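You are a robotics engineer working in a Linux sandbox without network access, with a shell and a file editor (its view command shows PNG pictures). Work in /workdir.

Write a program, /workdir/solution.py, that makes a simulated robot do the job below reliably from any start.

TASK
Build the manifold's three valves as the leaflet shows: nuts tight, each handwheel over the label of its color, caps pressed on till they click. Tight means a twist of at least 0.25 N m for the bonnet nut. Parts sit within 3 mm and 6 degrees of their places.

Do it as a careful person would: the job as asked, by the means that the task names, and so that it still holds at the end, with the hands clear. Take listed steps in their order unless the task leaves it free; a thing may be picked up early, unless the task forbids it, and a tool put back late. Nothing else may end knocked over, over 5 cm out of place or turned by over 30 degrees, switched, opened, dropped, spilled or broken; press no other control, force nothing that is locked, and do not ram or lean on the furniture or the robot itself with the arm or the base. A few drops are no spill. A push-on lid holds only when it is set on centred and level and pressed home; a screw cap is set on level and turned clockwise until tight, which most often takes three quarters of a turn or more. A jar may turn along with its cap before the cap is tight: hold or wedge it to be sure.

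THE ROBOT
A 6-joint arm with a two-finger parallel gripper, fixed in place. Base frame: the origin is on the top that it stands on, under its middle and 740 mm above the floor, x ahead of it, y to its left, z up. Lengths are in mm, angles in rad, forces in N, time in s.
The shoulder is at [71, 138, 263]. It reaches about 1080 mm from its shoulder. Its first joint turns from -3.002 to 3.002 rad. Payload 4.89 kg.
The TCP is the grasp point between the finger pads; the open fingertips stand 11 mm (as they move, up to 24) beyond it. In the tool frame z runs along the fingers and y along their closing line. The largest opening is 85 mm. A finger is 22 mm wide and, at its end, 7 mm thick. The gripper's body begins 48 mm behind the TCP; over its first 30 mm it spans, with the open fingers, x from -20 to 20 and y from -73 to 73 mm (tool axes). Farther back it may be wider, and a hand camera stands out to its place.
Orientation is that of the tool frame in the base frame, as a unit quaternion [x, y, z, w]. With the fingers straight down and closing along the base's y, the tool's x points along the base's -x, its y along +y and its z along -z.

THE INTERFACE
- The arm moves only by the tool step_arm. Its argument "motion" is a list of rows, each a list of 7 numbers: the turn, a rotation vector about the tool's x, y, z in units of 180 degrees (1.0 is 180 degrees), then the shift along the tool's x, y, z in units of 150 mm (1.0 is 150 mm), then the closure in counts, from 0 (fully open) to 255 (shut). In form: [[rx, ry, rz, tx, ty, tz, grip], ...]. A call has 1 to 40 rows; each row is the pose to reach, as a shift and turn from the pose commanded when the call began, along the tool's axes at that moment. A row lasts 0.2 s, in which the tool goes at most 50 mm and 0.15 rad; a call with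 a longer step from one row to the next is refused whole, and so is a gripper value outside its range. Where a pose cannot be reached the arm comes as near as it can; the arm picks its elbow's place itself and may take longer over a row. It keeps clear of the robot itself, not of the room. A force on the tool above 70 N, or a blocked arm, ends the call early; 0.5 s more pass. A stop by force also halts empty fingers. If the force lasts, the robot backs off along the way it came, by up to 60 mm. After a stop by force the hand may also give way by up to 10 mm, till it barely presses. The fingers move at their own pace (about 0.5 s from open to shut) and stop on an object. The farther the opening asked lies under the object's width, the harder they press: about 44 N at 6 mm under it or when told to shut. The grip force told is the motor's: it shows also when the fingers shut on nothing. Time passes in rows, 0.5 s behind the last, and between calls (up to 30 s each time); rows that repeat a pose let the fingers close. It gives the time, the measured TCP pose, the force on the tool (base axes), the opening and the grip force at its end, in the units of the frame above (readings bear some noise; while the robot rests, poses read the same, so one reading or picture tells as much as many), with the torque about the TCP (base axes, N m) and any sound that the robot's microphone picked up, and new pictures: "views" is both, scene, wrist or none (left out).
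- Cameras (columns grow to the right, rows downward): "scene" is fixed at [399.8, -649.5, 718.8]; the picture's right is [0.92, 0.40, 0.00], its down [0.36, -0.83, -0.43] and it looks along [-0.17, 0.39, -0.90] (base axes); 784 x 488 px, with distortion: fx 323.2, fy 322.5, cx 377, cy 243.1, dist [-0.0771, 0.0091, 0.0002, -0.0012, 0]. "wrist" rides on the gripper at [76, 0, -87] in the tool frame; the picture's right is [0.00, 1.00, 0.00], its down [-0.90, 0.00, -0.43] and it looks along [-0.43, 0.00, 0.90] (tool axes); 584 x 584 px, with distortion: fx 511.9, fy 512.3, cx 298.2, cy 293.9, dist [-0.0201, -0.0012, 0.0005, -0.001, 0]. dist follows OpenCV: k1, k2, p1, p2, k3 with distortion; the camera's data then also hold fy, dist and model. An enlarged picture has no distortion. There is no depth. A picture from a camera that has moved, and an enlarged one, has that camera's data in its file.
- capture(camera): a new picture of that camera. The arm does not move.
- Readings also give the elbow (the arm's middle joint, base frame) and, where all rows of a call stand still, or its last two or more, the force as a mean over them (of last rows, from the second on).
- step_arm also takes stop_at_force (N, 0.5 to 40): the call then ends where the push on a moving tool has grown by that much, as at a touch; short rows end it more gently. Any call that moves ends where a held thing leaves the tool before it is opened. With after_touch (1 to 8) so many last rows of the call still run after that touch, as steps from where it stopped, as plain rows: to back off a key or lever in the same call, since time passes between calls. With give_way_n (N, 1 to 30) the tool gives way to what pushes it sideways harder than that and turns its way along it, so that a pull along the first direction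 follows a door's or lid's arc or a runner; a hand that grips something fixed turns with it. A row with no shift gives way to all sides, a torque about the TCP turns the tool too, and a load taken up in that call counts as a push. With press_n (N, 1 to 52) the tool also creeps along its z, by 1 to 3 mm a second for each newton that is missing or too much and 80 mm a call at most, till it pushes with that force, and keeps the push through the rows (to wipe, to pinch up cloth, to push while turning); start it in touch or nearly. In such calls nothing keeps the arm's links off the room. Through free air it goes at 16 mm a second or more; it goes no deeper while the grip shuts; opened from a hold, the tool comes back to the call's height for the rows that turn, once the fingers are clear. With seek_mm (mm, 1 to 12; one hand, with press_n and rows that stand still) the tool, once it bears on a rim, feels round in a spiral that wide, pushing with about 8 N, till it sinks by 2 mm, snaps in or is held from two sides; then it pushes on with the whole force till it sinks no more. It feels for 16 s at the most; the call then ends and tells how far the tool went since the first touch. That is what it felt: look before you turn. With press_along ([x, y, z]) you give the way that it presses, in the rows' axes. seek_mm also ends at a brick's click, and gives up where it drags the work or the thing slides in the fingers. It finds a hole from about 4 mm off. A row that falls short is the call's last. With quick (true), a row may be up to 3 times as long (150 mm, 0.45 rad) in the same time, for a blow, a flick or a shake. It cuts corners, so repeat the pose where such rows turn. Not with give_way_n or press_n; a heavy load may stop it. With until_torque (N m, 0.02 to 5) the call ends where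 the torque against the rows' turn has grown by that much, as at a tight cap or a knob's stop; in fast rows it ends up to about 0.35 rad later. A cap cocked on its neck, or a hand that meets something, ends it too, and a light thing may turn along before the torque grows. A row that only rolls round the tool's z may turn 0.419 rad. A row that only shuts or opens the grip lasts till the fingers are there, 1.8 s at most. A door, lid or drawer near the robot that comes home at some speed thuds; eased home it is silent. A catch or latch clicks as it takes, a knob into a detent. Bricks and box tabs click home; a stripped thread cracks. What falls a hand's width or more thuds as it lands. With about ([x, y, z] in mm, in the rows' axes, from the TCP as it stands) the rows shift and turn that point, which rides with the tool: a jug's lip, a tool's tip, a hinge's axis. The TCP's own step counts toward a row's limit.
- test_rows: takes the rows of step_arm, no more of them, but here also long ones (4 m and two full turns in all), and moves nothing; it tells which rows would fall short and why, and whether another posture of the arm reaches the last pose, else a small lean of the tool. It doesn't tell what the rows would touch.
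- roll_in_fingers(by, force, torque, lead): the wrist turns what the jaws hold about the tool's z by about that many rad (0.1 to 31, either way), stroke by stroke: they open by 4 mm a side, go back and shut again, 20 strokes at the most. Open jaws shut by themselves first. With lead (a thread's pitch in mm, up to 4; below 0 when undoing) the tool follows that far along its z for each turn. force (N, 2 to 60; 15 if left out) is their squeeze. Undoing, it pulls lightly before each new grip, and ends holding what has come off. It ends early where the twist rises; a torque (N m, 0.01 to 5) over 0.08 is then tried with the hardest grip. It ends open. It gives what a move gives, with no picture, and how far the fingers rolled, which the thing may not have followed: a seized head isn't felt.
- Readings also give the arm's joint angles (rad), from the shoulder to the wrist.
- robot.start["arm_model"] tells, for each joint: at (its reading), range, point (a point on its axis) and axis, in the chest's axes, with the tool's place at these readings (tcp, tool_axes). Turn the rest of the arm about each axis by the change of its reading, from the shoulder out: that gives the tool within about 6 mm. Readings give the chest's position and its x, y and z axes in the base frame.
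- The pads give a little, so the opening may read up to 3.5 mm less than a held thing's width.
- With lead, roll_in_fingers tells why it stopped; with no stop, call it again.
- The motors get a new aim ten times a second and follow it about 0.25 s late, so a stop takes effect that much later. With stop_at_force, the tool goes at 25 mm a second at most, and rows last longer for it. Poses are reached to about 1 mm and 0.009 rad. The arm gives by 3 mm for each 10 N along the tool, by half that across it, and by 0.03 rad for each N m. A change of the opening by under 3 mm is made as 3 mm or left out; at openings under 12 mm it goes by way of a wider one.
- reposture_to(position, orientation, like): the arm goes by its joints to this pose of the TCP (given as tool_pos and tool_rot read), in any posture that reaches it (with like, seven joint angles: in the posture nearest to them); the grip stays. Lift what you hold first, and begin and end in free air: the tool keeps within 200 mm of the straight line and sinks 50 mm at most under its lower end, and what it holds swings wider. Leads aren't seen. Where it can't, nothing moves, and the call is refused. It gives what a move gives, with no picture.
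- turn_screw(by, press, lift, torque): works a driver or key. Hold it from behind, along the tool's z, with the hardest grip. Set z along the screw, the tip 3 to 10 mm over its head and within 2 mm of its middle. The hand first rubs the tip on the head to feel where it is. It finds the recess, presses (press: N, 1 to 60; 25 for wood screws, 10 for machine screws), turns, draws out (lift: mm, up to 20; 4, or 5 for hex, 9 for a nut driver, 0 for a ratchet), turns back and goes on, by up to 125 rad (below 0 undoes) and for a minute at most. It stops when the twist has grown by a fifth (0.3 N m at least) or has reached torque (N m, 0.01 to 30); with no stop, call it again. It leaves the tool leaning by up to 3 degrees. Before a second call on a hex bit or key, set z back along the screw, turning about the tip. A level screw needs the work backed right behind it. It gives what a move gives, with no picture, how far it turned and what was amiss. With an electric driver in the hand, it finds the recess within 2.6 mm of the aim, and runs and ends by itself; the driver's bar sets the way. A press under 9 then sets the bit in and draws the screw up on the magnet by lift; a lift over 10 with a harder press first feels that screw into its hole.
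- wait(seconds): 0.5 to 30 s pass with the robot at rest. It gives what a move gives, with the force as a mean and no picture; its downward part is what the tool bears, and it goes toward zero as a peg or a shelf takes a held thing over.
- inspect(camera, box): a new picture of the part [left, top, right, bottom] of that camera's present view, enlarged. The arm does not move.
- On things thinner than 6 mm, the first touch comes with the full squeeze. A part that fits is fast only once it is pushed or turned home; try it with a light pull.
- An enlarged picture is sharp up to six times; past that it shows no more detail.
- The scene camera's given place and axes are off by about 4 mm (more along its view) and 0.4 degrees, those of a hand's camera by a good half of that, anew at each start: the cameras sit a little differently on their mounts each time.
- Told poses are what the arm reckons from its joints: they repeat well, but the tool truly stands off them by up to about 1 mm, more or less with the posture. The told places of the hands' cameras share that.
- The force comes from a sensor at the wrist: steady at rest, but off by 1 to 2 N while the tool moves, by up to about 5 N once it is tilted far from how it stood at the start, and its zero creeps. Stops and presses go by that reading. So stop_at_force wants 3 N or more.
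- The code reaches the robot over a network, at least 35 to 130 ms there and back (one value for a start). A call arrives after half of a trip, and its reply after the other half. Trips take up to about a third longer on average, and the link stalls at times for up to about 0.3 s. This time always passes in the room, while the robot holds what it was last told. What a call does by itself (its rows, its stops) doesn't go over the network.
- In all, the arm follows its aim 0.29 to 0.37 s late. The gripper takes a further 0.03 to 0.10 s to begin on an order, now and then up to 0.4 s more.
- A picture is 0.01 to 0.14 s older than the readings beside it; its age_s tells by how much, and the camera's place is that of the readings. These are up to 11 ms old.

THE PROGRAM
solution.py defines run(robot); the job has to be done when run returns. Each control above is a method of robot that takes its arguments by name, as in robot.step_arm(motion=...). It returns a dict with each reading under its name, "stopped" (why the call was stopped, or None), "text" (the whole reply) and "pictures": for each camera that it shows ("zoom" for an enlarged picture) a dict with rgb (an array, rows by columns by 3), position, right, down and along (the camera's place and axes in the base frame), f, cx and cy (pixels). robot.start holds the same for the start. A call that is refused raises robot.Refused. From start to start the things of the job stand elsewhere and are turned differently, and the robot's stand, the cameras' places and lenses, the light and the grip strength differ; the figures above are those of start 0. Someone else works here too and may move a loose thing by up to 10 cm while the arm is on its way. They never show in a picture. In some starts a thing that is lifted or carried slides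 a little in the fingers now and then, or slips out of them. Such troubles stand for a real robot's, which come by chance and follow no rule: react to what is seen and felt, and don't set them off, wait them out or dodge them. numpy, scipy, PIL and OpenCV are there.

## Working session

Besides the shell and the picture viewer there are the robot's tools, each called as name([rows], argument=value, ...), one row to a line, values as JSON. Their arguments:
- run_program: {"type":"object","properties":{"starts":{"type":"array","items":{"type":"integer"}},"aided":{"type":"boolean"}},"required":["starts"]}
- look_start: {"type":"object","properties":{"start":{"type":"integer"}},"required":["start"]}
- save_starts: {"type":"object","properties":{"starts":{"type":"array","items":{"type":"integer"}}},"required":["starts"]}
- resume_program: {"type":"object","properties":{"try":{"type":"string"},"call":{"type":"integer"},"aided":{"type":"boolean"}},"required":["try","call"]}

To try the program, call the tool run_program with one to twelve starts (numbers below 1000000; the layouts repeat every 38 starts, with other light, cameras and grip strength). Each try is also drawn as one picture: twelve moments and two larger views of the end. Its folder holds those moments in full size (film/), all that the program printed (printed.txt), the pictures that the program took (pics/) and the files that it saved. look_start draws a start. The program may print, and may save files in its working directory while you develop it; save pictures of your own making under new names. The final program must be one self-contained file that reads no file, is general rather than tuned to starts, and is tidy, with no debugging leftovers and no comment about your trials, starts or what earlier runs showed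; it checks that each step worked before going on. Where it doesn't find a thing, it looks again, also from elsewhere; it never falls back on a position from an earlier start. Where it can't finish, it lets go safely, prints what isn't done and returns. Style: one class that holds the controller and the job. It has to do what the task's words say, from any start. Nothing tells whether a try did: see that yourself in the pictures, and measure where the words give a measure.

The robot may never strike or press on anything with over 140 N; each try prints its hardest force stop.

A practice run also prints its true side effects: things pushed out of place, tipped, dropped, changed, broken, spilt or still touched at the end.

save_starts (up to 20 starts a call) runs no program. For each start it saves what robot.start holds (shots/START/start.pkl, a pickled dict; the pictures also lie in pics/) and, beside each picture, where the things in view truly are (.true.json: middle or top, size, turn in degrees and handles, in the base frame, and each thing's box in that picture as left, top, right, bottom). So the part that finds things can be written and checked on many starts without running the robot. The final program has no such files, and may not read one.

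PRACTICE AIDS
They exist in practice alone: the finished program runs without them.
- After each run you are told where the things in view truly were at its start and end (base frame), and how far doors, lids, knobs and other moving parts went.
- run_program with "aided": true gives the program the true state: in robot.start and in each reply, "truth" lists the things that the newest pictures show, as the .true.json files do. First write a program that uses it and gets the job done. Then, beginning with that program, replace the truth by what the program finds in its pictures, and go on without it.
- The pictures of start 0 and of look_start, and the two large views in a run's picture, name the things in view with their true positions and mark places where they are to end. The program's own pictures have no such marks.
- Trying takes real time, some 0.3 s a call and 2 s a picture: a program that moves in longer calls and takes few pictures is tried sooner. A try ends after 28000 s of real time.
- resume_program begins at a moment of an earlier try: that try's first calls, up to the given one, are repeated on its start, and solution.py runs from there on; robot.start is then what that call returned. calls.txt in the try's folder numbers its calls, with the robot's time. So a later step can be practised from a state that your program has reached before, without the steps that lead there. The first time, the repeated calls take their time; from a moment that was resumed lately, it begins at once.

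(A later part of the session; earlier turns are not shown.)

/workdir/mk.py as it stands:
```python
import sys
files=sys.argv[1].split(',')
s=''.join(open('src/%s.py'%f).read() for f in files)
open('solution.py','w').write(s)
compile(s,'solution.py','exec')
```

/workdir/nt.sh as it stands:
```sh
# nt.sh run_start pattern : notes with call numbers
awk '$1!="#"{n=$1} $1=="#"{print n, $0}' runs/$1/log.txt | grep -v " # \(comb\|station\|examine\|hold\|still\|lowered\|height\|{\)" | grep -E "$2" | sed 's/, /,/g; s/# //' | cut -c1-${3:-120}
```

run_program(starts=[16,26,29,13,17,21,25,33])

```text
start 16: the program ran to its end; ended at 1534 s after 698 calls; force stops 0; side effects: none; picture: runs/051_start16/film.png
truly, at the start (base frame, mm): valve cartridge middle [801.0, -394.0, 32.0], turned 161.0 degrees; chrome cover middle [335.0, -134.0, 11.0], turned 104.0 degrees; blue handwheel middle [175.0, -334.0, 8.0], turned -32.0 degrees; valve cartridge middle [751.0, -499.0, 32.0], turned -93.0 degrees; chrome cover middle [337.0, -421.0, 11.0], turned -28.0 degrees; red handwheel middle [217.0, -481.0, 8.0], turned 164.0 degrees; valve cartridge middle [560.0, -48.0, 32.0], turned 107.0 degrees; chrome cover middle [450.0, -427.0, 11.0], turned 88.0 degrees; green handwheel middle [264.0, -304.0, 8.0], turned 69.0 degrees; bonnet nut middle [625.0, -129.0, 8.0], turned -149.0 degrees; stem cap middle [194.0, -253.0, 8.0], turned 48.0 degrees; bonnet nut middle [825.0, -309.0, 8.0], turned -46.0 degrees; stem cap middle [276.0, -229.0, 8.0], turned -8.0 degrees; bonnet nut middle [526.0, -419.0, 8.0], turned -27.0 degrees; stem cap middle [446.0, -113.0, 8.0], turned 145.0 degrees; leaflet middle [475.0, -569.0, 133.0], turned 180.0 degrees
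truly, at the end (base frame, mm): valve cartridge middle [380.0, -300.0, 98.0], turned 126.0 degrees; chrome cover middle [380.0, -299.0, 85.0], turned 101.0 degrees; blue handwheel middle [570.0, -300.0, 114.0], turned 20.0 degrees; chrome cover middle [570.0, -300.0, 85.0], turned 3.0 degrees; red handwheel middle [474.0, -300.0, 114.0], turned -179.0 degrees; chrome cover middle [474.0, -299.0, 85.0], turned -24.0 degrees; green handwheel middle [380.0, -300.0, 114.0], turned 59.0 degrees; stem cap middle [570.0, -300.0, 130.0], turned 161.0 degrees; stem cap middle [380.0, -300.0, 130.0], turned 41.0 degrees; stem cap middle [475.0, -300.0, 130.0], turned 130.0 degrees; leaflet middle [475.0, -569.0, 133.0], turned 180.0 degrees; cartridge holder middle [690.0, -340.0, 9.0], turned 180.0 degrees
A cartridge fell out of the fingers.
A nut fell out of the fingers.
A cover fell out of the fingers.
A wheel fell out of the fingers.
A cap fell out of the fingers.
A cap fell out of the fingers.
--
A cartridge fell out of the fingers.
A cartridge fell out of the fingers.

start 26: the program ran to its end; ended at 2480 s after 892 calls; force stops 0; side effects: valve cover0 on the floor; picture: runs/051_start26/film.png
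truly, at the start (base frame, mm): valve cartridge middle [419.0, -90.0, 32.0], turned -29.0 degrees; chrome cover middle [184.0, -73.0, 11.0], turned -132.0 degrees; blue handwheel middle [81.0, -384.0, 8.0], turned 116.0 degrees; valve cartridge middle [464.0, -39.0, 32.0], turned -50.0 degrees; chrome cover middle [434.0, -315.0, 11.0], turned 120.0 degrees; red handwheel middle [179.0, -291.0, 8.0], turned 22.0 degrees; valve cartridge middle [423.0, 16.0, 32.0], turned -59.0 degrees; chrome cover middle [296.0, -309.0, 11.0], turned -178.0 degrees; green handwheel middle [319.0, 12.0, 8.0], turned -137.0 degrees; bonnet nut middle [742.0, -176.0, 8.0], turned -103.0 degrees; stem cap middle [682.0, -62.0, 8.0], turned 162.0 degrees; bonnet nut middle [588.0, 7.0, 8.0], turned 64.0 degrees; bonnet nut middle [652.0, -192.0, 8.0], turned 109.0 degrees; stem cap middle [167.0, -181.0, 8.0], turned -82.0 degrees
truly, at the end (base frame, mm): blue handwheel middle [470.0, -200.0, 114.0], turned -31.0 degrees; chrome cover middle [470.0, -200.0, 85.0], turned 158.0 degrees; red handwheel middle [375.0, -199.0, 114.0], turned 62.0 degrees; valve cartridge middle [280.0, -200.0, 98.0], turned 0.0 degrees; chrome cover middle [375.0, -200.0, 85.0], turned -178.0 degrees; green handwheel middle [319.0, 12.0, 8.0], turned -137.0 degrees; stem cap middle [470.0, -200.0, 130.0], turned 146.0 degrees; stem cap middle [375.0, -200.0, 130.0], turned -106.0 degrees; bonnet nut middle [280.0, -200.0, 84.0], turned -96.0 degrees; stem cap middle [467.0, -96.0, 8.0], turned -23.0 degrees; leaflet middle [375.0, -471.0, 133.0], turned 180.0 degrees; cartridge holder middle [590.0, -241.0, 9.0], turned -180.0 degrees
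A cartridge fell out of the fingers.
A nut fell out of the fingers.
A cover fell out of the fingers.
A wheel fell out of the fingers.
A cap fell out of the fingers.
A cap fell out of the fingers.
--
A cartridge fell out of the fingers.
A cartridge slid in the fingers.
A nut fell out of the fingers.
Not done on the green valve: cover, wheel, cap

start 29: the program ran to its end; ended at 1891 s after 830 calls; force stops 0; side effects: none; picture: runs/051_start29/film.png
truly, at the start (base frame, mm): valve cartridge middle [364.0, -134.0, 32.0], turned 174.0 degrees; chrome cover middle [410.0, -370.0, 11.0], turned 166.0 degrees; blue handwheel middle [390.0, -54.0, 8.0], turned -27.0 degrees; valve cartridge middle [688.0, -484.0, 32.0], turned 23.0 degrees; chrome cover middle [309.0, -373.0, 11.0], turned 139.0 degrees; red handwheel middle [131.0, -363.0, 8.0], turned 62.0 degrees; valve cartridge middle [639.0, -433.0, 10.0], turned -5.0 degrees; chrome cover middle [236.0, -100.0, 11.0], turned 35.0 degrees; green handwheel middle [229.0, -253.0, 8.0], turned -33.0 degrees; bonnet nut middle [655.0, -57.0, 8.0], turned 159.0 degrees; stem cap middle [460.0, -117.0, 8.0], turned 57.0 degrees; bonnet nut middle [554.0, -144.0, 8.0], turned 175.0 degrees; stem cap middle [693.0, -216.0, 8.0], turned -107.0 degrees; bonnet nut middle [512.0, -376.0, 8.0], turned -116.0 degrees; stem cap middle [223.0, -171.0, 8.0], turned 19.0 degrees; cartridge holder middle [633.0, -291.0, 9.0], turned -178.0 degrees
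truly, at the end (base frame, mm): chrome cover middle [425.0, -250.0, 85.0], turned -146.0 degrees; blue handwheel middle [520.0, -250.0, 114.0], turned -45.0 degrees; chrome cover middle [520.0, -250.0, 85.0], turned 169.0 degrees; red handwheel middle [424.0, -250.0, 114.0], turned -5.0 degrees; valve cartridge middle [330.0, -250.0, 98.0], turned 158.0 degrees; chrome cover middle [330.0, -250.0, 85.0], turned -138.0 degrees; green handwheel middle [330.0, -250.0, 114.0], turned -60.0 degrees; stem cap middle [330.0, -250.0, 130.0], turned -9.0 degrees; stem cap middle [520.0, -250.0, 130.0], turned -117.0 degrees; stem cap middle [425.0, -250.0, 130.0], turned 49.0 degrees; leaflet middle [416.0, -520.0, 133.0], turned 180.0 degrees; cartridge holder middle [633.0, -291.0, 9.0], turned -178.0 degrees
A cartridge fell out of the fingers.
A nut fell out of the fingers.
A cover fell out of the fingers.
A wheel fell out of the fingers.
A cap fell out of the fingers.
A cap fell out of the fingers.
--
A cartridge slid in the fingers.
A cartridge fell out of the fingers.
A cartridge slid in the fingers.

start 13: the program ran to its end; ended at 2025 s after 865 calls; force stops 0; side effects: valve block was pushed out of place; picture: runs/051_start13/film.png
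truly, at the start (base frame, mm): valve cartridge middle [265.0, -544.0, 32.0], turned 88.0 degrees; chrome cover middle [371.0, -603.0, 11.0], turned -110.0 degrees; blue handwheel middle [-223.0, -582.0, 8.0], turned 66.0 degrees; valve cartridge middle [263.0, -931.0, 32.0], turned 78.0 degrees; chrome cover middle [-27.0, -390.0, 11.0], turned -46.0 degrees; red handwheel middle [86.0, -662.0, 8.0], turned 19.0 degrees; valve cartridge middle [403.0, -472.0, 32.0], turned 92.0 degrees; chrome cover middle [-30.0, -510.0, 11.0], turned -114.0 degrees; green handwheel middle [154.0, -381.0, 8.0], turned -2.0 degrees; bonnet nut middle [368.0, -888.0, 8.0], turned -116.0 degrees; stem cap middle [451.0, -514.0, 8.0], turned -3.0 degrees; bonnet nut middle [184.0, -784.0, 8.0], turned -164.0 degrees; stem cap middle [9.0, -598.0, 8.0], turned -58.0 degrees; bonnet nut middle [449.0, -774.0, 8.0], turned 69.0 degrees; stem cap middle [455.0, -632.0, 8.0], turned -117.0 degrees
truly, at the end (base frame, mm): valve cartridge middle [127.0, -551.0, 98.0], turned -132.0 degrees; chrome cover middle [262.0, -686.0, 85.0], turned -113.0 degrees; blue handwheel middle [261.0, -686.0, 114.0], turned 120.0 degrees; red handwheel middle [194.0, -619.0, 114.0], turned 70.0 degrees; chrome cover middle [128.0, -552.0, 85.0], turned -114.0 degrees; green handwheel middle [127.0, -551.0, 114.0], turned -12.0 degrees; stem cap middle [127.0, -551.0, 130.0], turned 19.0 degrees; stem cap middle [262.0, -686.0, 131.0], turned -28.0 degrees; stem cap middle [194.0, -619.0, 130.0], turned 13.0 degrees; leaflet middle [4.0, -809.0, 133.0], turned 135.0 degrees; cartridge holder middle [381.0, -767.0, 9.0], turned 134.0 degrees
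A cartridge fell out of the fingers.
A nut fell out of the fingers.
A cover fell out of the fingers.
A wheel fell out of the fingers.
A cap fell out of the fingers.
A cap fell out of the fingers.
--

start 17: the program ran to its end; ended at 2593 s after 957 calls; force stops 0; side effects: none; picture: runs/051_start17/film.png
truly, at the start (base frame, mm): valve cartridge middle [119.0, -652.0, 32.0], turned 80.0 degrees; chrome cover middle [-193.0, -497.0, 11.0], turned 10.0 degrees; blue handwheel middle [229.0, -347.0, 8.0], turned -119.0 degrees; valve cartridge middle [366.0, -471.0, 32.0], turned -113.0 degrees; chrome cover middle [-229.0, -409.0, 11.0], turned -27.0 degrees; red handwheel middle [-98.0, -404.0, 8.0], turned 141.0 degrees; valve cartridge middle [420.0, -503.0, 32.0], turned 4.0 degrees; chrome cover middle [85.0, -251.0, 11.0], turned -104.0 degrees; green handwheel middle [-23.0, -281.0, 8.0], turned 22.0 degrees; bonnet nut middle [295.0, -456.0, 8.0], turned 150.0 degrees; stem cap middle [159.0, -706.0, 8.0], turned 10.0 degrees; bonnet nut middle [434.0, -816.0, 8.0], turned -125.0 degrees; stem cap middle [87.0, -547.0, 8.0], turned -100.0 degrees; bonnet nut middle [381.0, -701.0, 8.0], turned -179.0 degrees; stem cap middle [71.0, -604.0, 8.0], turned 126.0 degrees
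truly, at the end (base frame, mm): chrome cover middle [92.0, -446.0, 85.0], turned -15.0 degrees; blue handwheel middle [226.0, -580.0, 114.0], turned -168.0 degrees; chrome cover middle [160.0, -513.0, 85.0], turned 75.0 degrees; red handwheel middle [159.0, -512.0, 114.0], turned 120.0 degrees; valve cartridge middle [92.0, -445.0, 98.0], turned -36.0 degrees; chrome cover middle [227.0, -579.0, 85.0], turned -103.0 degrees; green handwheel middle [92.0, -445.0, 114.0], turned 51.0 degrees; stem cap middle [-221.0, -289.0, 11.0], turned -175.0 degrees; stem cap middle [226.0, -579.0, 130.0], turned 159.0 degrees; stem cap middle [159.0, -512.0, 130.0], turned -72.0 degrees; leaflet middle [-31.0, -703.0, 133.0], turned 135.0 degrees; cartridge holder middle [283.0, -693.0, 9.0], turned 135.0 degrees
A cartridge fell out of the fingers.
A nut fell out of the fingers.
A cover fell out of the fingers.
A wheel fell out of the fingers.
A cap fell out of the fingers.
A cap fell out of the fingers.
--
A cartridge slid in the fingers.
Not done on the green valve: cap

start 21: the program ran to its end; ended at 1659 s after 698 calls; force stops 0; side effects: none; picture: runs/051_start21/film.png
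truly, at the start (base frame, mm): valve cartridge middle [196.0, -357.0, 32.0], turned 60.0 degrees; chrome cover middle [13.0, -256.0, 11.0], turned -74.0 degrees; blue handwheel middle [-308.0, -466.0, 8.0], turned 97.0 degrees; valve cartridge middle [325.0, -440.0, 32.0], turned -49.0 degrees; chrome cover middle [-39.0, -332.0, 11.0], turned -64.0 degrees; red handwheel middle [-217.0, -397.0, 8.0], turned 138.0 degrees; valve cartridge middle [173.0, -682.0, 32.0], turned -23.0 degrees; chrome cover middle [-103.0, -397.0, 11.0], turned -47.0 degrees; green handwheel middle [-134.0, -301.0, 8.0], turned 143.0 degrees; bonnet nut middle [405.0, -706.0, 8.0], turned 150.0 degrees; stem cap middle [222.0, -397.0, 8.0], turned -27.0 degrees; bonnet nut middle [2.0, -594.0, 8.0], turned -50.0 degrees; stem cap middle [364.0, -657.0, 8.0], turned -46.0 degrees; bonnet nut middle [310.0, -828.0, 8.0], turned -13.0 degrees; stem cap middle [-29.0, -549.0, 8.0], turned 64.0 degrees; cartridge holder middle [212.0, -693.0, 9.0], turned 135.0 degrees
truly, at the end (base frame, mm): chrome cover middle [89.0, -513.0, 85.0], turned -89.0 degrees; blue handwheel middle [156.0, -580.0, 114.0], turned 105.0 degrees; chrome cover middle [156.0, -580.0, 85.0], turned -162.0 degrees; red handwheel middle [88.0, -513.0, 114.0], turned 111.0 degrees; valve cartridge middle [22.0, -445.0, 98.0], turned -137.0 degrees; chrome cover middle [21.0, -445.0, 85.0], turned 168.0 degrees; green handwheel middle [22.0, -445.0, 114.0], turned 0.0 degrees; stem cap middle [156.0, -579.0, 130.0], turned -36.0 degrees; stem cap middle [89.0, -513.0, 130.0], turned -111.0 degrees; stem cap middle [22.0, -445.0, 130.0], turned 124.0 degrees; leaflet middle [-99.0, -700.0, 133.0], turned 135.0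 degrees; cartridge holder middle [213.0, -694.0, 9.0], turned 135.0 degrees
A cartridge fell out of the fingers.
A nut fell out of the fingers.
A cover fell out of the fingers.
A wheel fell out of the fingers.
A cap fell out of the fingers.
A cap fell out of the fingers.
--
A cartridge slid in the fingers.
A cap fell out of the fingers.

start 25: the program ran to its end; ended at 1614 s after 686 calls; force stops 0; side effects: none; picture: runs/051_start25/film.png
truly, at the start (base frame, mm): valve cartridge middle [114.0, -681.0, 32.0], turned 70.0 degrees; chrome cover middle [5.0, -436.0, 11.0], turned -17.0 degrees; blue handwheel middle [-106.0, -399.0, 8.0], turned 133.0 degrees; valve cartridge middle [241.0, -561.0, 32.0], turned 20.0 degrees; chrome cover middle [-72.0, -489.0, 11.0], turned 64.0 degrees; red handwheel middle [-272.0, -518.0, 8.0], turned 96.0 degrees; valve cartridge middle [393.0, -757.0, 32.0], turned -4.0 degrees; chrome cover middle [173.0, -389.0, 11.0], turned -82.0 degrees; green handwheel middle [45.0, -352.0, 8.0], turned 146.0 degrees; bonnet nut middle [486.0, -822.0, 8.0], turned 144.0 degrees; stem cap middle [149.0, -719.0, 8.0], turned 24.0 degrees; bonnet nut middle [347.0, -487.0, 8.0], turned 53.0 degrees; stem cap middle [357.0, -663.0, 8.0], turned -72.0 degrees; bonnet nut middle [319.0, -546.0, 8.0], turned 134.0 degrees; stem cap middle [240.0, -453.0, 8.0], turned -92.0 degrees; leaflet middle [-29.0, -752.0, 133.0], turned 138.0 degrees
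truly, at the end (base frame, mm): chrome cover middle [92.0, -516.0, 85.0], turned -65.0 degrees; blue handwheel middle [227.0, -650.0, 114.0], turned 120.0 degrees; chrome cover middle [159.0, -583.0, 85.0], turned 69.0 degrees; red handwheel middle [159.0, -584.0, 114.0], turned 0.0 degrees; valve cartridge middle [92.0, -516.0, 98.0], turned 59.0 degrees; chrome cover middle [226.0, -650.0, 85.0], turned -85.0 degrees; green handwheel middle [92.0, -516.0, 114.0], turned -141.0 degrees; stem cap middle [226.0, -650.0, 130.0], turned 114.0 degrees; stem cap middle [92.0, -516.0, 130.0], turned 80.0 degrees; stem cap middle [159.0, -584.0, 130.0], turned -102.0 degrees; leaflet middle [-29.0, -752.0, 133.0], turned 138.0 degrees; cartridge holder middle [283.0, -763.0, 9.0], turned 135.0 degrees
A cartridge fell out of the fingers.
A nut fell out of the fingers.
A wheel fell out of the fingers.
A cap fell out of the fingers.
A cap fell out of the fingers.
--
A nut fell out of the fingers.
A wheel slid in the fingers.

start 33: the program ran to its end; ended at 2398 s after 847 calls; force stops 0; side effects: none; picture: runs/051_start33/film.png
truly, at the start (base frame, mm): valve cartridge middle [525.0, -171.0, 32.0], turned -100.0 degrees; chrome cover middle [296.0, -115.0, 11.0], turned -45.0 degrees; blue handwheel middle [117.0, -546.0, 8.0], turned -91.0 degrees; valve cartridge middle [456.0, -140.0, 32.0], turned 154.0 degrees; chrome cover middle [382.0, -189.0, 11.0], turned -82.0 degrees; red handwheel middle [131.0, -374.0, 8.0], turned -170.0 degrees; valve cartridge middle [593.0, -207.0, 32.0], turned 155.0 degrees; chrome cover middle [205.0, -382.0, 11.0], turned 6.0 degrees; green handwheel middle [151.0, -270.0, 8.0], turned -155.0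 degrees; bonnet nut middle [557.0, -411.0, 8.0], turned 69.0 degrees; stem cap middle [286.0, -187.0, 8.0], turned -134.0 degrees; bonnet nut middle [446.0, -395.0, 8.0], turned 14.0 degrees; stem cap middle [375.0, -390.0, 8.0], turned -175.0 degrees; bonnet nut middle [675.0, -107.0, 8.0], turned -102.0 degrees; stem cap middle [266.0, -405.0, 8.0], turned -69.0 degrees; leaflet middle [413.0, -551.0, 133.0], turned -180.0 degrees
truly, at the end (base frame, mm): valve cartridge middle [330.0, -300.0, 98.0], turned 43.0 degrees; chrome cover middle [520.0, -300.0, 85.0], turned -44.0 degrees; blue handwheel middle [520.0, -300.0, 114.0], turned 120.0 degrees; chrome cover middle [594.0, -307.0, 25.0], turned -128.0 degrees; red handwheel middle [425.0, -299.0, 114.0], turned -134.0 degrees; chrome cover middle [426.0, -300.0, 85.0], turned 37.0 degrees; green handwheel middle [151.0, -270.0, 8.0], turned -155.0 degrees; stem cap middle [425.0, -300.0, 130.0], turned -70.0 degrees; stem cap middle [520.0, -300.0, 130.0], turned 105.0 degrees; bonnet nut middle [330.0, -300.0, 84.0], turned -107.0 degrees; stem cap middle [361.0, -415.0, 9.0], turned 20.0 degrees; leaflet middle [413.0, -551.0, 133.0], turned -180.0 degrees; cartridge holder middle [641.0, -340.0, 9.0], turned 179.0 degrees
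A cartridge fell out of the fingers.
A nut fell out of the fingers.
A cover fell out of the fingers.
A wheel fell out of the fingers.
A cap fell out of the fingers.
A cap fell out of the fingers.
--
Not done on the green valve: cover, wheel, cap
```

```bash
cd /workdir; ls; wc -l src/*; sh nt.sh 051_start13 "rake|drag|[A-Z]{4}" | head -60
```

```text
base.py
cal.py
e1.py
ed.py
fin.py
final.py
final_v1.py
fit.pkl
lay.pkl
lay.py
lay2.py
lg.sh
lib.py
m.sh
m1.py
meas.py
mk.py
nt.sh
off.py
ov.py
pics
probe.py
pv.py
runs
sh.py
sheet.py
shots
solution.py
src
src_v1
src_v10
src_v11
src_v12
src_v13
src_v14
src_v2
src_v3
src_v4
src_v5
src_v6
src_v7
src_v8
src_v9
start0
summ.py
t1.py
t10.py
t11.py
t12.py
t13.py
t14.py
t15.py
t16.py
t17.py
t18.py
t19.py
t2.py
t20.py
t21.py
t22.py
t23.py
t24.py
t25.py
t26.py
t27.py
t3.py
t30.py
t31.py
t32.py
t33.py
t34.py
t35.py
t36.py
t37.py
t38.py
t39.py
t4.py
t40.py
t41.py
t42.py
t5.py
t6.py
t7.py
t8.py
t9.py
   153 src/a_head.py
   364 src/b_arm.py
   182 src/c_cam.py
   133 src/d_fit.py
    23 src/dev.py
    36 src/dev_aided.py
   233 src/e_parts.py
   130 src/e_room.py
   164 src/e_watch.py
   475 src/f_job.py
     7 src/r_aided.py
     5 src/r_collect.py
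    15 src/r_comb.py
     4 src/r_fin.py
    30 src/r_flip.py
    24 src/r_probe.py
    22 src/r_stress.py
     7 src/r_un.py
    12 src/r_x.py
  2019 total
95 STRESS drop cartridge [226.2,-650.9,160.6]
110 STRESS drop nut [164.2,-536.9,174.4]
124 STRESS drop cover [245.7,-537.3,170.8]
138 STRESS drop wheel [386.8,-678.9,179.6]
153 STRESS drop cap [88.0,-468.5,145.5]
167 STRESS drop cap [342.6,-773.7,172.1]
172 STRESSED wheel1 cover1 wheel1 cap1 nut1 cartridge1 nut1 cover1 cartridge1 cartridge0 cover1 wheel1 cap1 cap0
175 REPLAN cartridge [342.11,-614.22,18.18] [341.52,-613.7,18.18] -0.24
220 NOWAY cartridge [341.52,-613.7,18.18]
220 rake [-1.3,551.26,56.87,0.21,-0.05,-0.09] [77.94,-45.0,0.0] 10.85
231 NOWAY cartridge [343.12,-612.42,18.18]
231 rake [-1.27,568.54,65.13,0.13,-0.13,-2.42] [77.94,-45.0,0.0] 11.34
244 NOWAY cartridge [342.25,-611.96,18.18]
244 rake [-1.27,561.01,61.72,0.15,-0.14,-1.0] [77.94,-45.0,0.0] 10.67
255 NOWAY cartridge [343.28,-610.17,18.18]
255 rake [-1.27,565.1,63.44,0.14,-0.15,-2.53] [77.94,-45.0,0.0] 11.69
499 SETDOWN 0 -0.74
548 RETRY
565 NOWAY cap [317.76,-744.04,9.05]
621 SETDOWN 0 1.15
721 NOWAY cap [318.05,-744.34,9.05]
724 NOWAY cap [318.32,-744.29,9.05]
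724 rake [-1.16,739.4,14.35,-0.26,-0.82,0.62] [77.94,45.0,0.0] 8.81
755 NOWAY cap [332.93,-730.87,9.27]
755 rake [-1.14,643.14,-41.27,0.3,-0.85,-0.13] [77.94,45.0,0.0] 7.64
783 RETRY
796 RETRY
796 SETDOWN 2 -0.16
813 SETDOWN 3 2.52
830 SETDOWN 3 -0.53
```

```bash
cd /workdir; cat lg.sh nt.sh m.sh fin.py; ls tries | tail -12; ls tries/051_start13 | head
```

```text
# lg.sh run_start from to
awk -v a=$2 -v b=$3 '$1!="#"{n=$1} n>=a && n<=b' runs/$1/log.txt | sed "s/step_arm //; s/'//g; s/motion: //; s/stop_at_force/saf/; s/, /,/g" | sed "s#stops so far[^|]*##" | cut -c1-${4:-230}
# nt.sh run_start pattern : notes with call numbers
awk '$1!="#"{n=$1} $1=="#"{print n, $0}' runs/$1/log.txt | grep -v " # \(comb\|station\|examine\|hold\|still\|lowered\|height\|{\)" | grep -E "$2" | sed 's/, /,/g; s/# //' | cut -c1-${3:-120}
python3 mk.py a_head,b_arm,c_cam,d_fit,e_room,e_parts,e_watch,f_job,dev,${1:-r_un}
import re,ast
s=''.join(open('src/%s.py'%f).read() for f in 'a_head,b_arm,c_cam,d_fit,e_room,e_parts,e_watch,f_job,r_fin'.split(','))
s=''.join(l for l in s.splitlines(True) if not re.match(r'\s*self\.(note|keep)\(',l))
open('final.py','w').write(s)
t=ast.parse(s)
print('lines',s.count('\n'),'long',[(i+1,len(l)) for i,l in enumerate(s.splitlines()) if len(l)>120])
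names=re.findall(r'def (\w+)',s)+re.findall(r'^([A-Z_]+)\b',s,re.M)+['islice','permutations','product','minimum_filter1d','least_squares']
print('unused',[n for n in names if len(re.findall(r'\b%s\b'%n,s))<2])ls: cannot access 'tries': No such file or directory
ls: cannot access 'tries/051_start13': No such file or directory
```

```bash
cd /workdir; sh lg.sh 051_start13 718 762 200
```

```text
718 {4} 1724.2 [127.9,-551.5,175.1] [0.2,0.0,-1.5] [0.02,0.02,-0.01] 22.4 0.1 
719 {2} 1725.3 [128.1,-551.3,172.7] [0.1,-0.5,-0.9] [0.09,0.01,0.02] 22.4 0.1 
720 {9,saf: 5} 1727.8 [127.3,-551.3,145.1] [0.0,-0.1,-0.1] [0.01,-0.02,0.01] 22.4 0.0 stopped in row 9: the force on the tool changed by as much as was asked; the commanded pose now lies on the rows l
# height wheel -0.3
721 {7} 1729.9 [128.2,-552.2,176.1] [0.6,-0.1,-1.4] [0.03,0.06,0.0] 22.4 0.1 
# pick cap [318.05,-744.34,9.05] 0.0
# NOWAY cap [318.05,-744.34,9.05]
722 test_rows {17}  every row is in reach
723 {18,views: wrist} 1735.4 [418.5,-788.9,290.5] [0.0,-0.1,-1.3] [0.01,-0.01,-0.01] 27.2 0.0 
724 inspect {camera: wrist,box: [236,231,362,358]}  4.60 times; it has an f,cx and cy of its own
# examine cover [338.14,-738.17,23.9] 0.0 [0.11,0.22,0.0,-0.04,-0.02] [328.9,-735.02,0.34] 0.16
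# examine cap [318.32,-744.29,9.05] 0.0 [0.62,0.54,0.0,0.53,0.47] [302.42,-734.65,-26.84] 0.17
# identify cap [318.32,-744.29,9.05] 0.0 [0.62,0.54,0.0,0.53]
# pick cap [318.32,-744.29,9.05] 0.0
# NOWAY cap [318.32,-744.29,9.05]
# rake [-1.16,739.4,14.35,-0.26,-0.82,0.62] [77.94,45.0,0.0] 8.81
725 test_rows {19}  every row is in reach
726 {18} 1744.0 [338.8,-745.6,97.5] [0.2,0.1,-2.6] [-0.05,0.23,-0.03] 0.0 32.4 
727 {3} 1745.2 [337.5,-745.9,90.8] [0.1,0.1,-2.2] [-0.05,0.21,-0.01] 0.0 32.6 
728 {31,saf: 4} 1751.8 [337.5,-746.0,37.7] [-0.3,0.5,-2.0] [-0.1,0.25,0.05] 0.0 32.2 stopped in row 30: the force on the tool changed by as much as was asked; the commanded pose now lies on the rows l
729 {3} 1753.1 [337.6,-746.2,37.4] [0.6,1.0,5.0] [-0.02,0.37,0.01] 0.0 32.1 
730 {6,give_way_n: 15} 1755.0 [347.3,-741.2,37.1] [1.5,-0.6,3.9] [-0.02,0.23,-0.07] 0.0 32.6 
731 {4,saf: 4} 1756.2 [347.2,-740.6,37.2] [0.2,0.6,-1.3] [-0.13,0.27,0.02] 0.0 32.2 stopped in row 3: the force on the tool changed by as much as was asked; the commanded pose now lies on the rows lin
732 {3} 1757.5 [347.6,-740.5,36.9] [1.9,0.5,5.0] [-0.09,0.3,0.01] 0.0 33.1 
733 {6,give_way_n: 15} 1759.3 [355.5,-735.8,36.6] [-3.3,-0.1,4.1] [-0.17,0.31,0.02] 0.0 32.6 
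734 {4,saf: 4} 1760.5 [356.2,-734.7,36.8] [-1.1,-0.2,-1.4] [-0.1,0.26,-0.02] 0.0 32.8 stopped in row 3: the force on the tool changed by as much as was asked; the commanded pose now lies on the rows l
735 {3} 1761.7 [357.3,-735.5,36.7] [-2.4,3.4,7.4] [-0.05,0.32,-0.07] 0.0 33.1 
736 {6,give_way_n: 15} 1763.6 [366.1,-730.4,36.5] [-4.4,-1.3,7.0] [-0.19,0.29,0.03] 0.0 32.5 
737 {4,saf: 4} 1764.8 [366.6,-730.1,36.7] [-0.3,0.3,-0.2] [-0.1,0.25,-0.01] 0.0 32.6 stopped in row 3: the force on the tool changed by as much as was asked; the commanded pose now lies on the rows li
738 {3} 1766.0 [366.5,-729.6,36.7] [-1.5,3.0,4.8] [-0.04,0.39,-0.1] 0.0 32.3 
739 {6,give_way_n: 15} 1767.9 [375.2,-725.0,36.0] [-3.7,-0.7,5.0] [-0.15,0.3,-0.01] 0.0 32.5 
740 {4,saf: 4} 1769.1 [375.5,-724.3,36.6] [-0.7,-0.4,-0.8] [-0.09,0.27,-0.01] 0.0 32.8 stopped in row 3: the force on the tool changed by as much as was asked; the commanded pose now lies on the rows 
741 {3} 1770.5 [375.7,-723.9,36.5] [-2.9,3.1,7.5] [-0.06,0.33,-0.08] 0.0 33.0 
742 {6,give_way_n: 15} 1772.4 [385.6,-718.9,36.0] [-3.7,-1.4,4.6] [-0.17,0.29,0.0] 0.0 33.5 
743 {4,saf: 4} 1773.5 [386.1,-718.5,36.2] [-0.5,0.6,-0.6] [-0.09,0.23,0.01] 0.0 32.4 stopped in row 3: the force on the tool changed by as much as was asked; the commanded pose now lies on the rows li
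744 {3} 1774.8 [386.0,-718.5,36.3] [0.0,1.9,6.5] [-0.12,0.27,-0.04] 0.0 32.7 
745 {6,give_way_n: 15} 1776.7 [394.4,-713.6,36.0] [-3.0,-1.9,4.0] [-0.13,0.3,-0.09] 0.0 33.0 
746 {4,saf: 4} 1777.8 [394.6,-713.3,36.1] [-0.7,-0.3,-1.2] [-0.11,0.22,-0.02] 0.0 32.9 stopped in row 3: the force on the tool changed by as much as was asked; the commanded pose now lies on the rows 
747 {3} 1779.1 [394.9,-712.8,36.0] [-3.3,0.6,6.6] [-0.15,0.32,-0.06] 0.0 32.1 
748 {6,give_way_n: 15} 1781.0 [404.8,-707.9,35.7] [-3.6,-1.4,6.6] [-0.18,0.35,-0.03] 0.0 32.7 
749 {4,saf: 4} 1782.2 [405.6,-707.0,35.8] [-1.6,0.9,0.8] [-0.04,0.2,-0.08] 0.0 33.2 stopped in row 3: the force on the tool changed by as much as was asked; the commanded pose now lies on the rows lin
750 {2} 1783.3 [405.6,-706.5,35.6] [-3.4,2.2,5.2] [-0.12,0.29,-0.03] 0.0 32.7 
751 {6,give_way_n: 15} 1785.2 [414.0,-701.6,35.5] [-2.8,-1.9,4.4] [-0.18,0.26,-0.03] 0.0 33.0 
752 {7} 1787.3 [415.2,-700.7,60.3] [-0.5,0.2,-3.0] [-0.09,0.23,-0.02] 0.0 32.1 
753 test_rows {14}  every row is in reach
754 {16,views: wrist} 1791.5 [425.6,-696.2,309.7] [-0.5,0.3,-2.6] [-0.05,0.08,-0.02] 0.0 32.3 
755 inspect {camera: wrist,box: [185,142,309,266]}  4.70 times; it has an f,cx and cy of its own
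# examine cover [344.41,-733.03,23.9] 0.0 [0.22,0.62,0.0,0.3,0.34] [336.74,-738.38,-15.31] 0.06
# examine cap [331.47,-732.13,4.07] 0.88 [0.53,0.98,0.0,0.75,0.94] [332.93,-730.87,9.27] 0.76
# identify cap [332.93,-730.87,9.27] 0.76 [0.77,0.97,0.0,0.94]
# pick cap [332.93,-730.87,9.27] 0.76
# NOWAY cap [332.93,-730.87,9.27]
# rake [-1.14,643.14,-41.27,0.3,-0.85,-0.13] [77.94,45.0,0.0] 7.64
756 test_rows {14}  every row is in reach
757 {13} 1802.5 [345.5,-733.6,97.9] [-0.4,-0.1,-2.2] [-0.14,0.1,-0.01] 0.0 32.6 
758 {33,saf: 4} 1809.7 [345.6,-734.0,35.7] [-1.7,-0.3,0.9] [-0.14,0.12,0.03] 0.0 32.3 
759 {7} 1811.8 [345.7,-733.9,61.6] [-0.8,-0.3,-2.9] [-0.17,0.12,-0.02] 0.0 32.7 
760 test_rows {16}  every row is in reach
761 {18} 1816.4 [414.9,-684.3,271.1] [-0.4,-0.2,-2.6] [-0.1,0.04,-0.02] 0.0 32.4 
762 {4,views: wrist} 1817.9 [427.4,-673.3,309.3] [-0.6,-0.3,-2.3] [-0.06,0.0,-0.03] 0.0 33.0 
```

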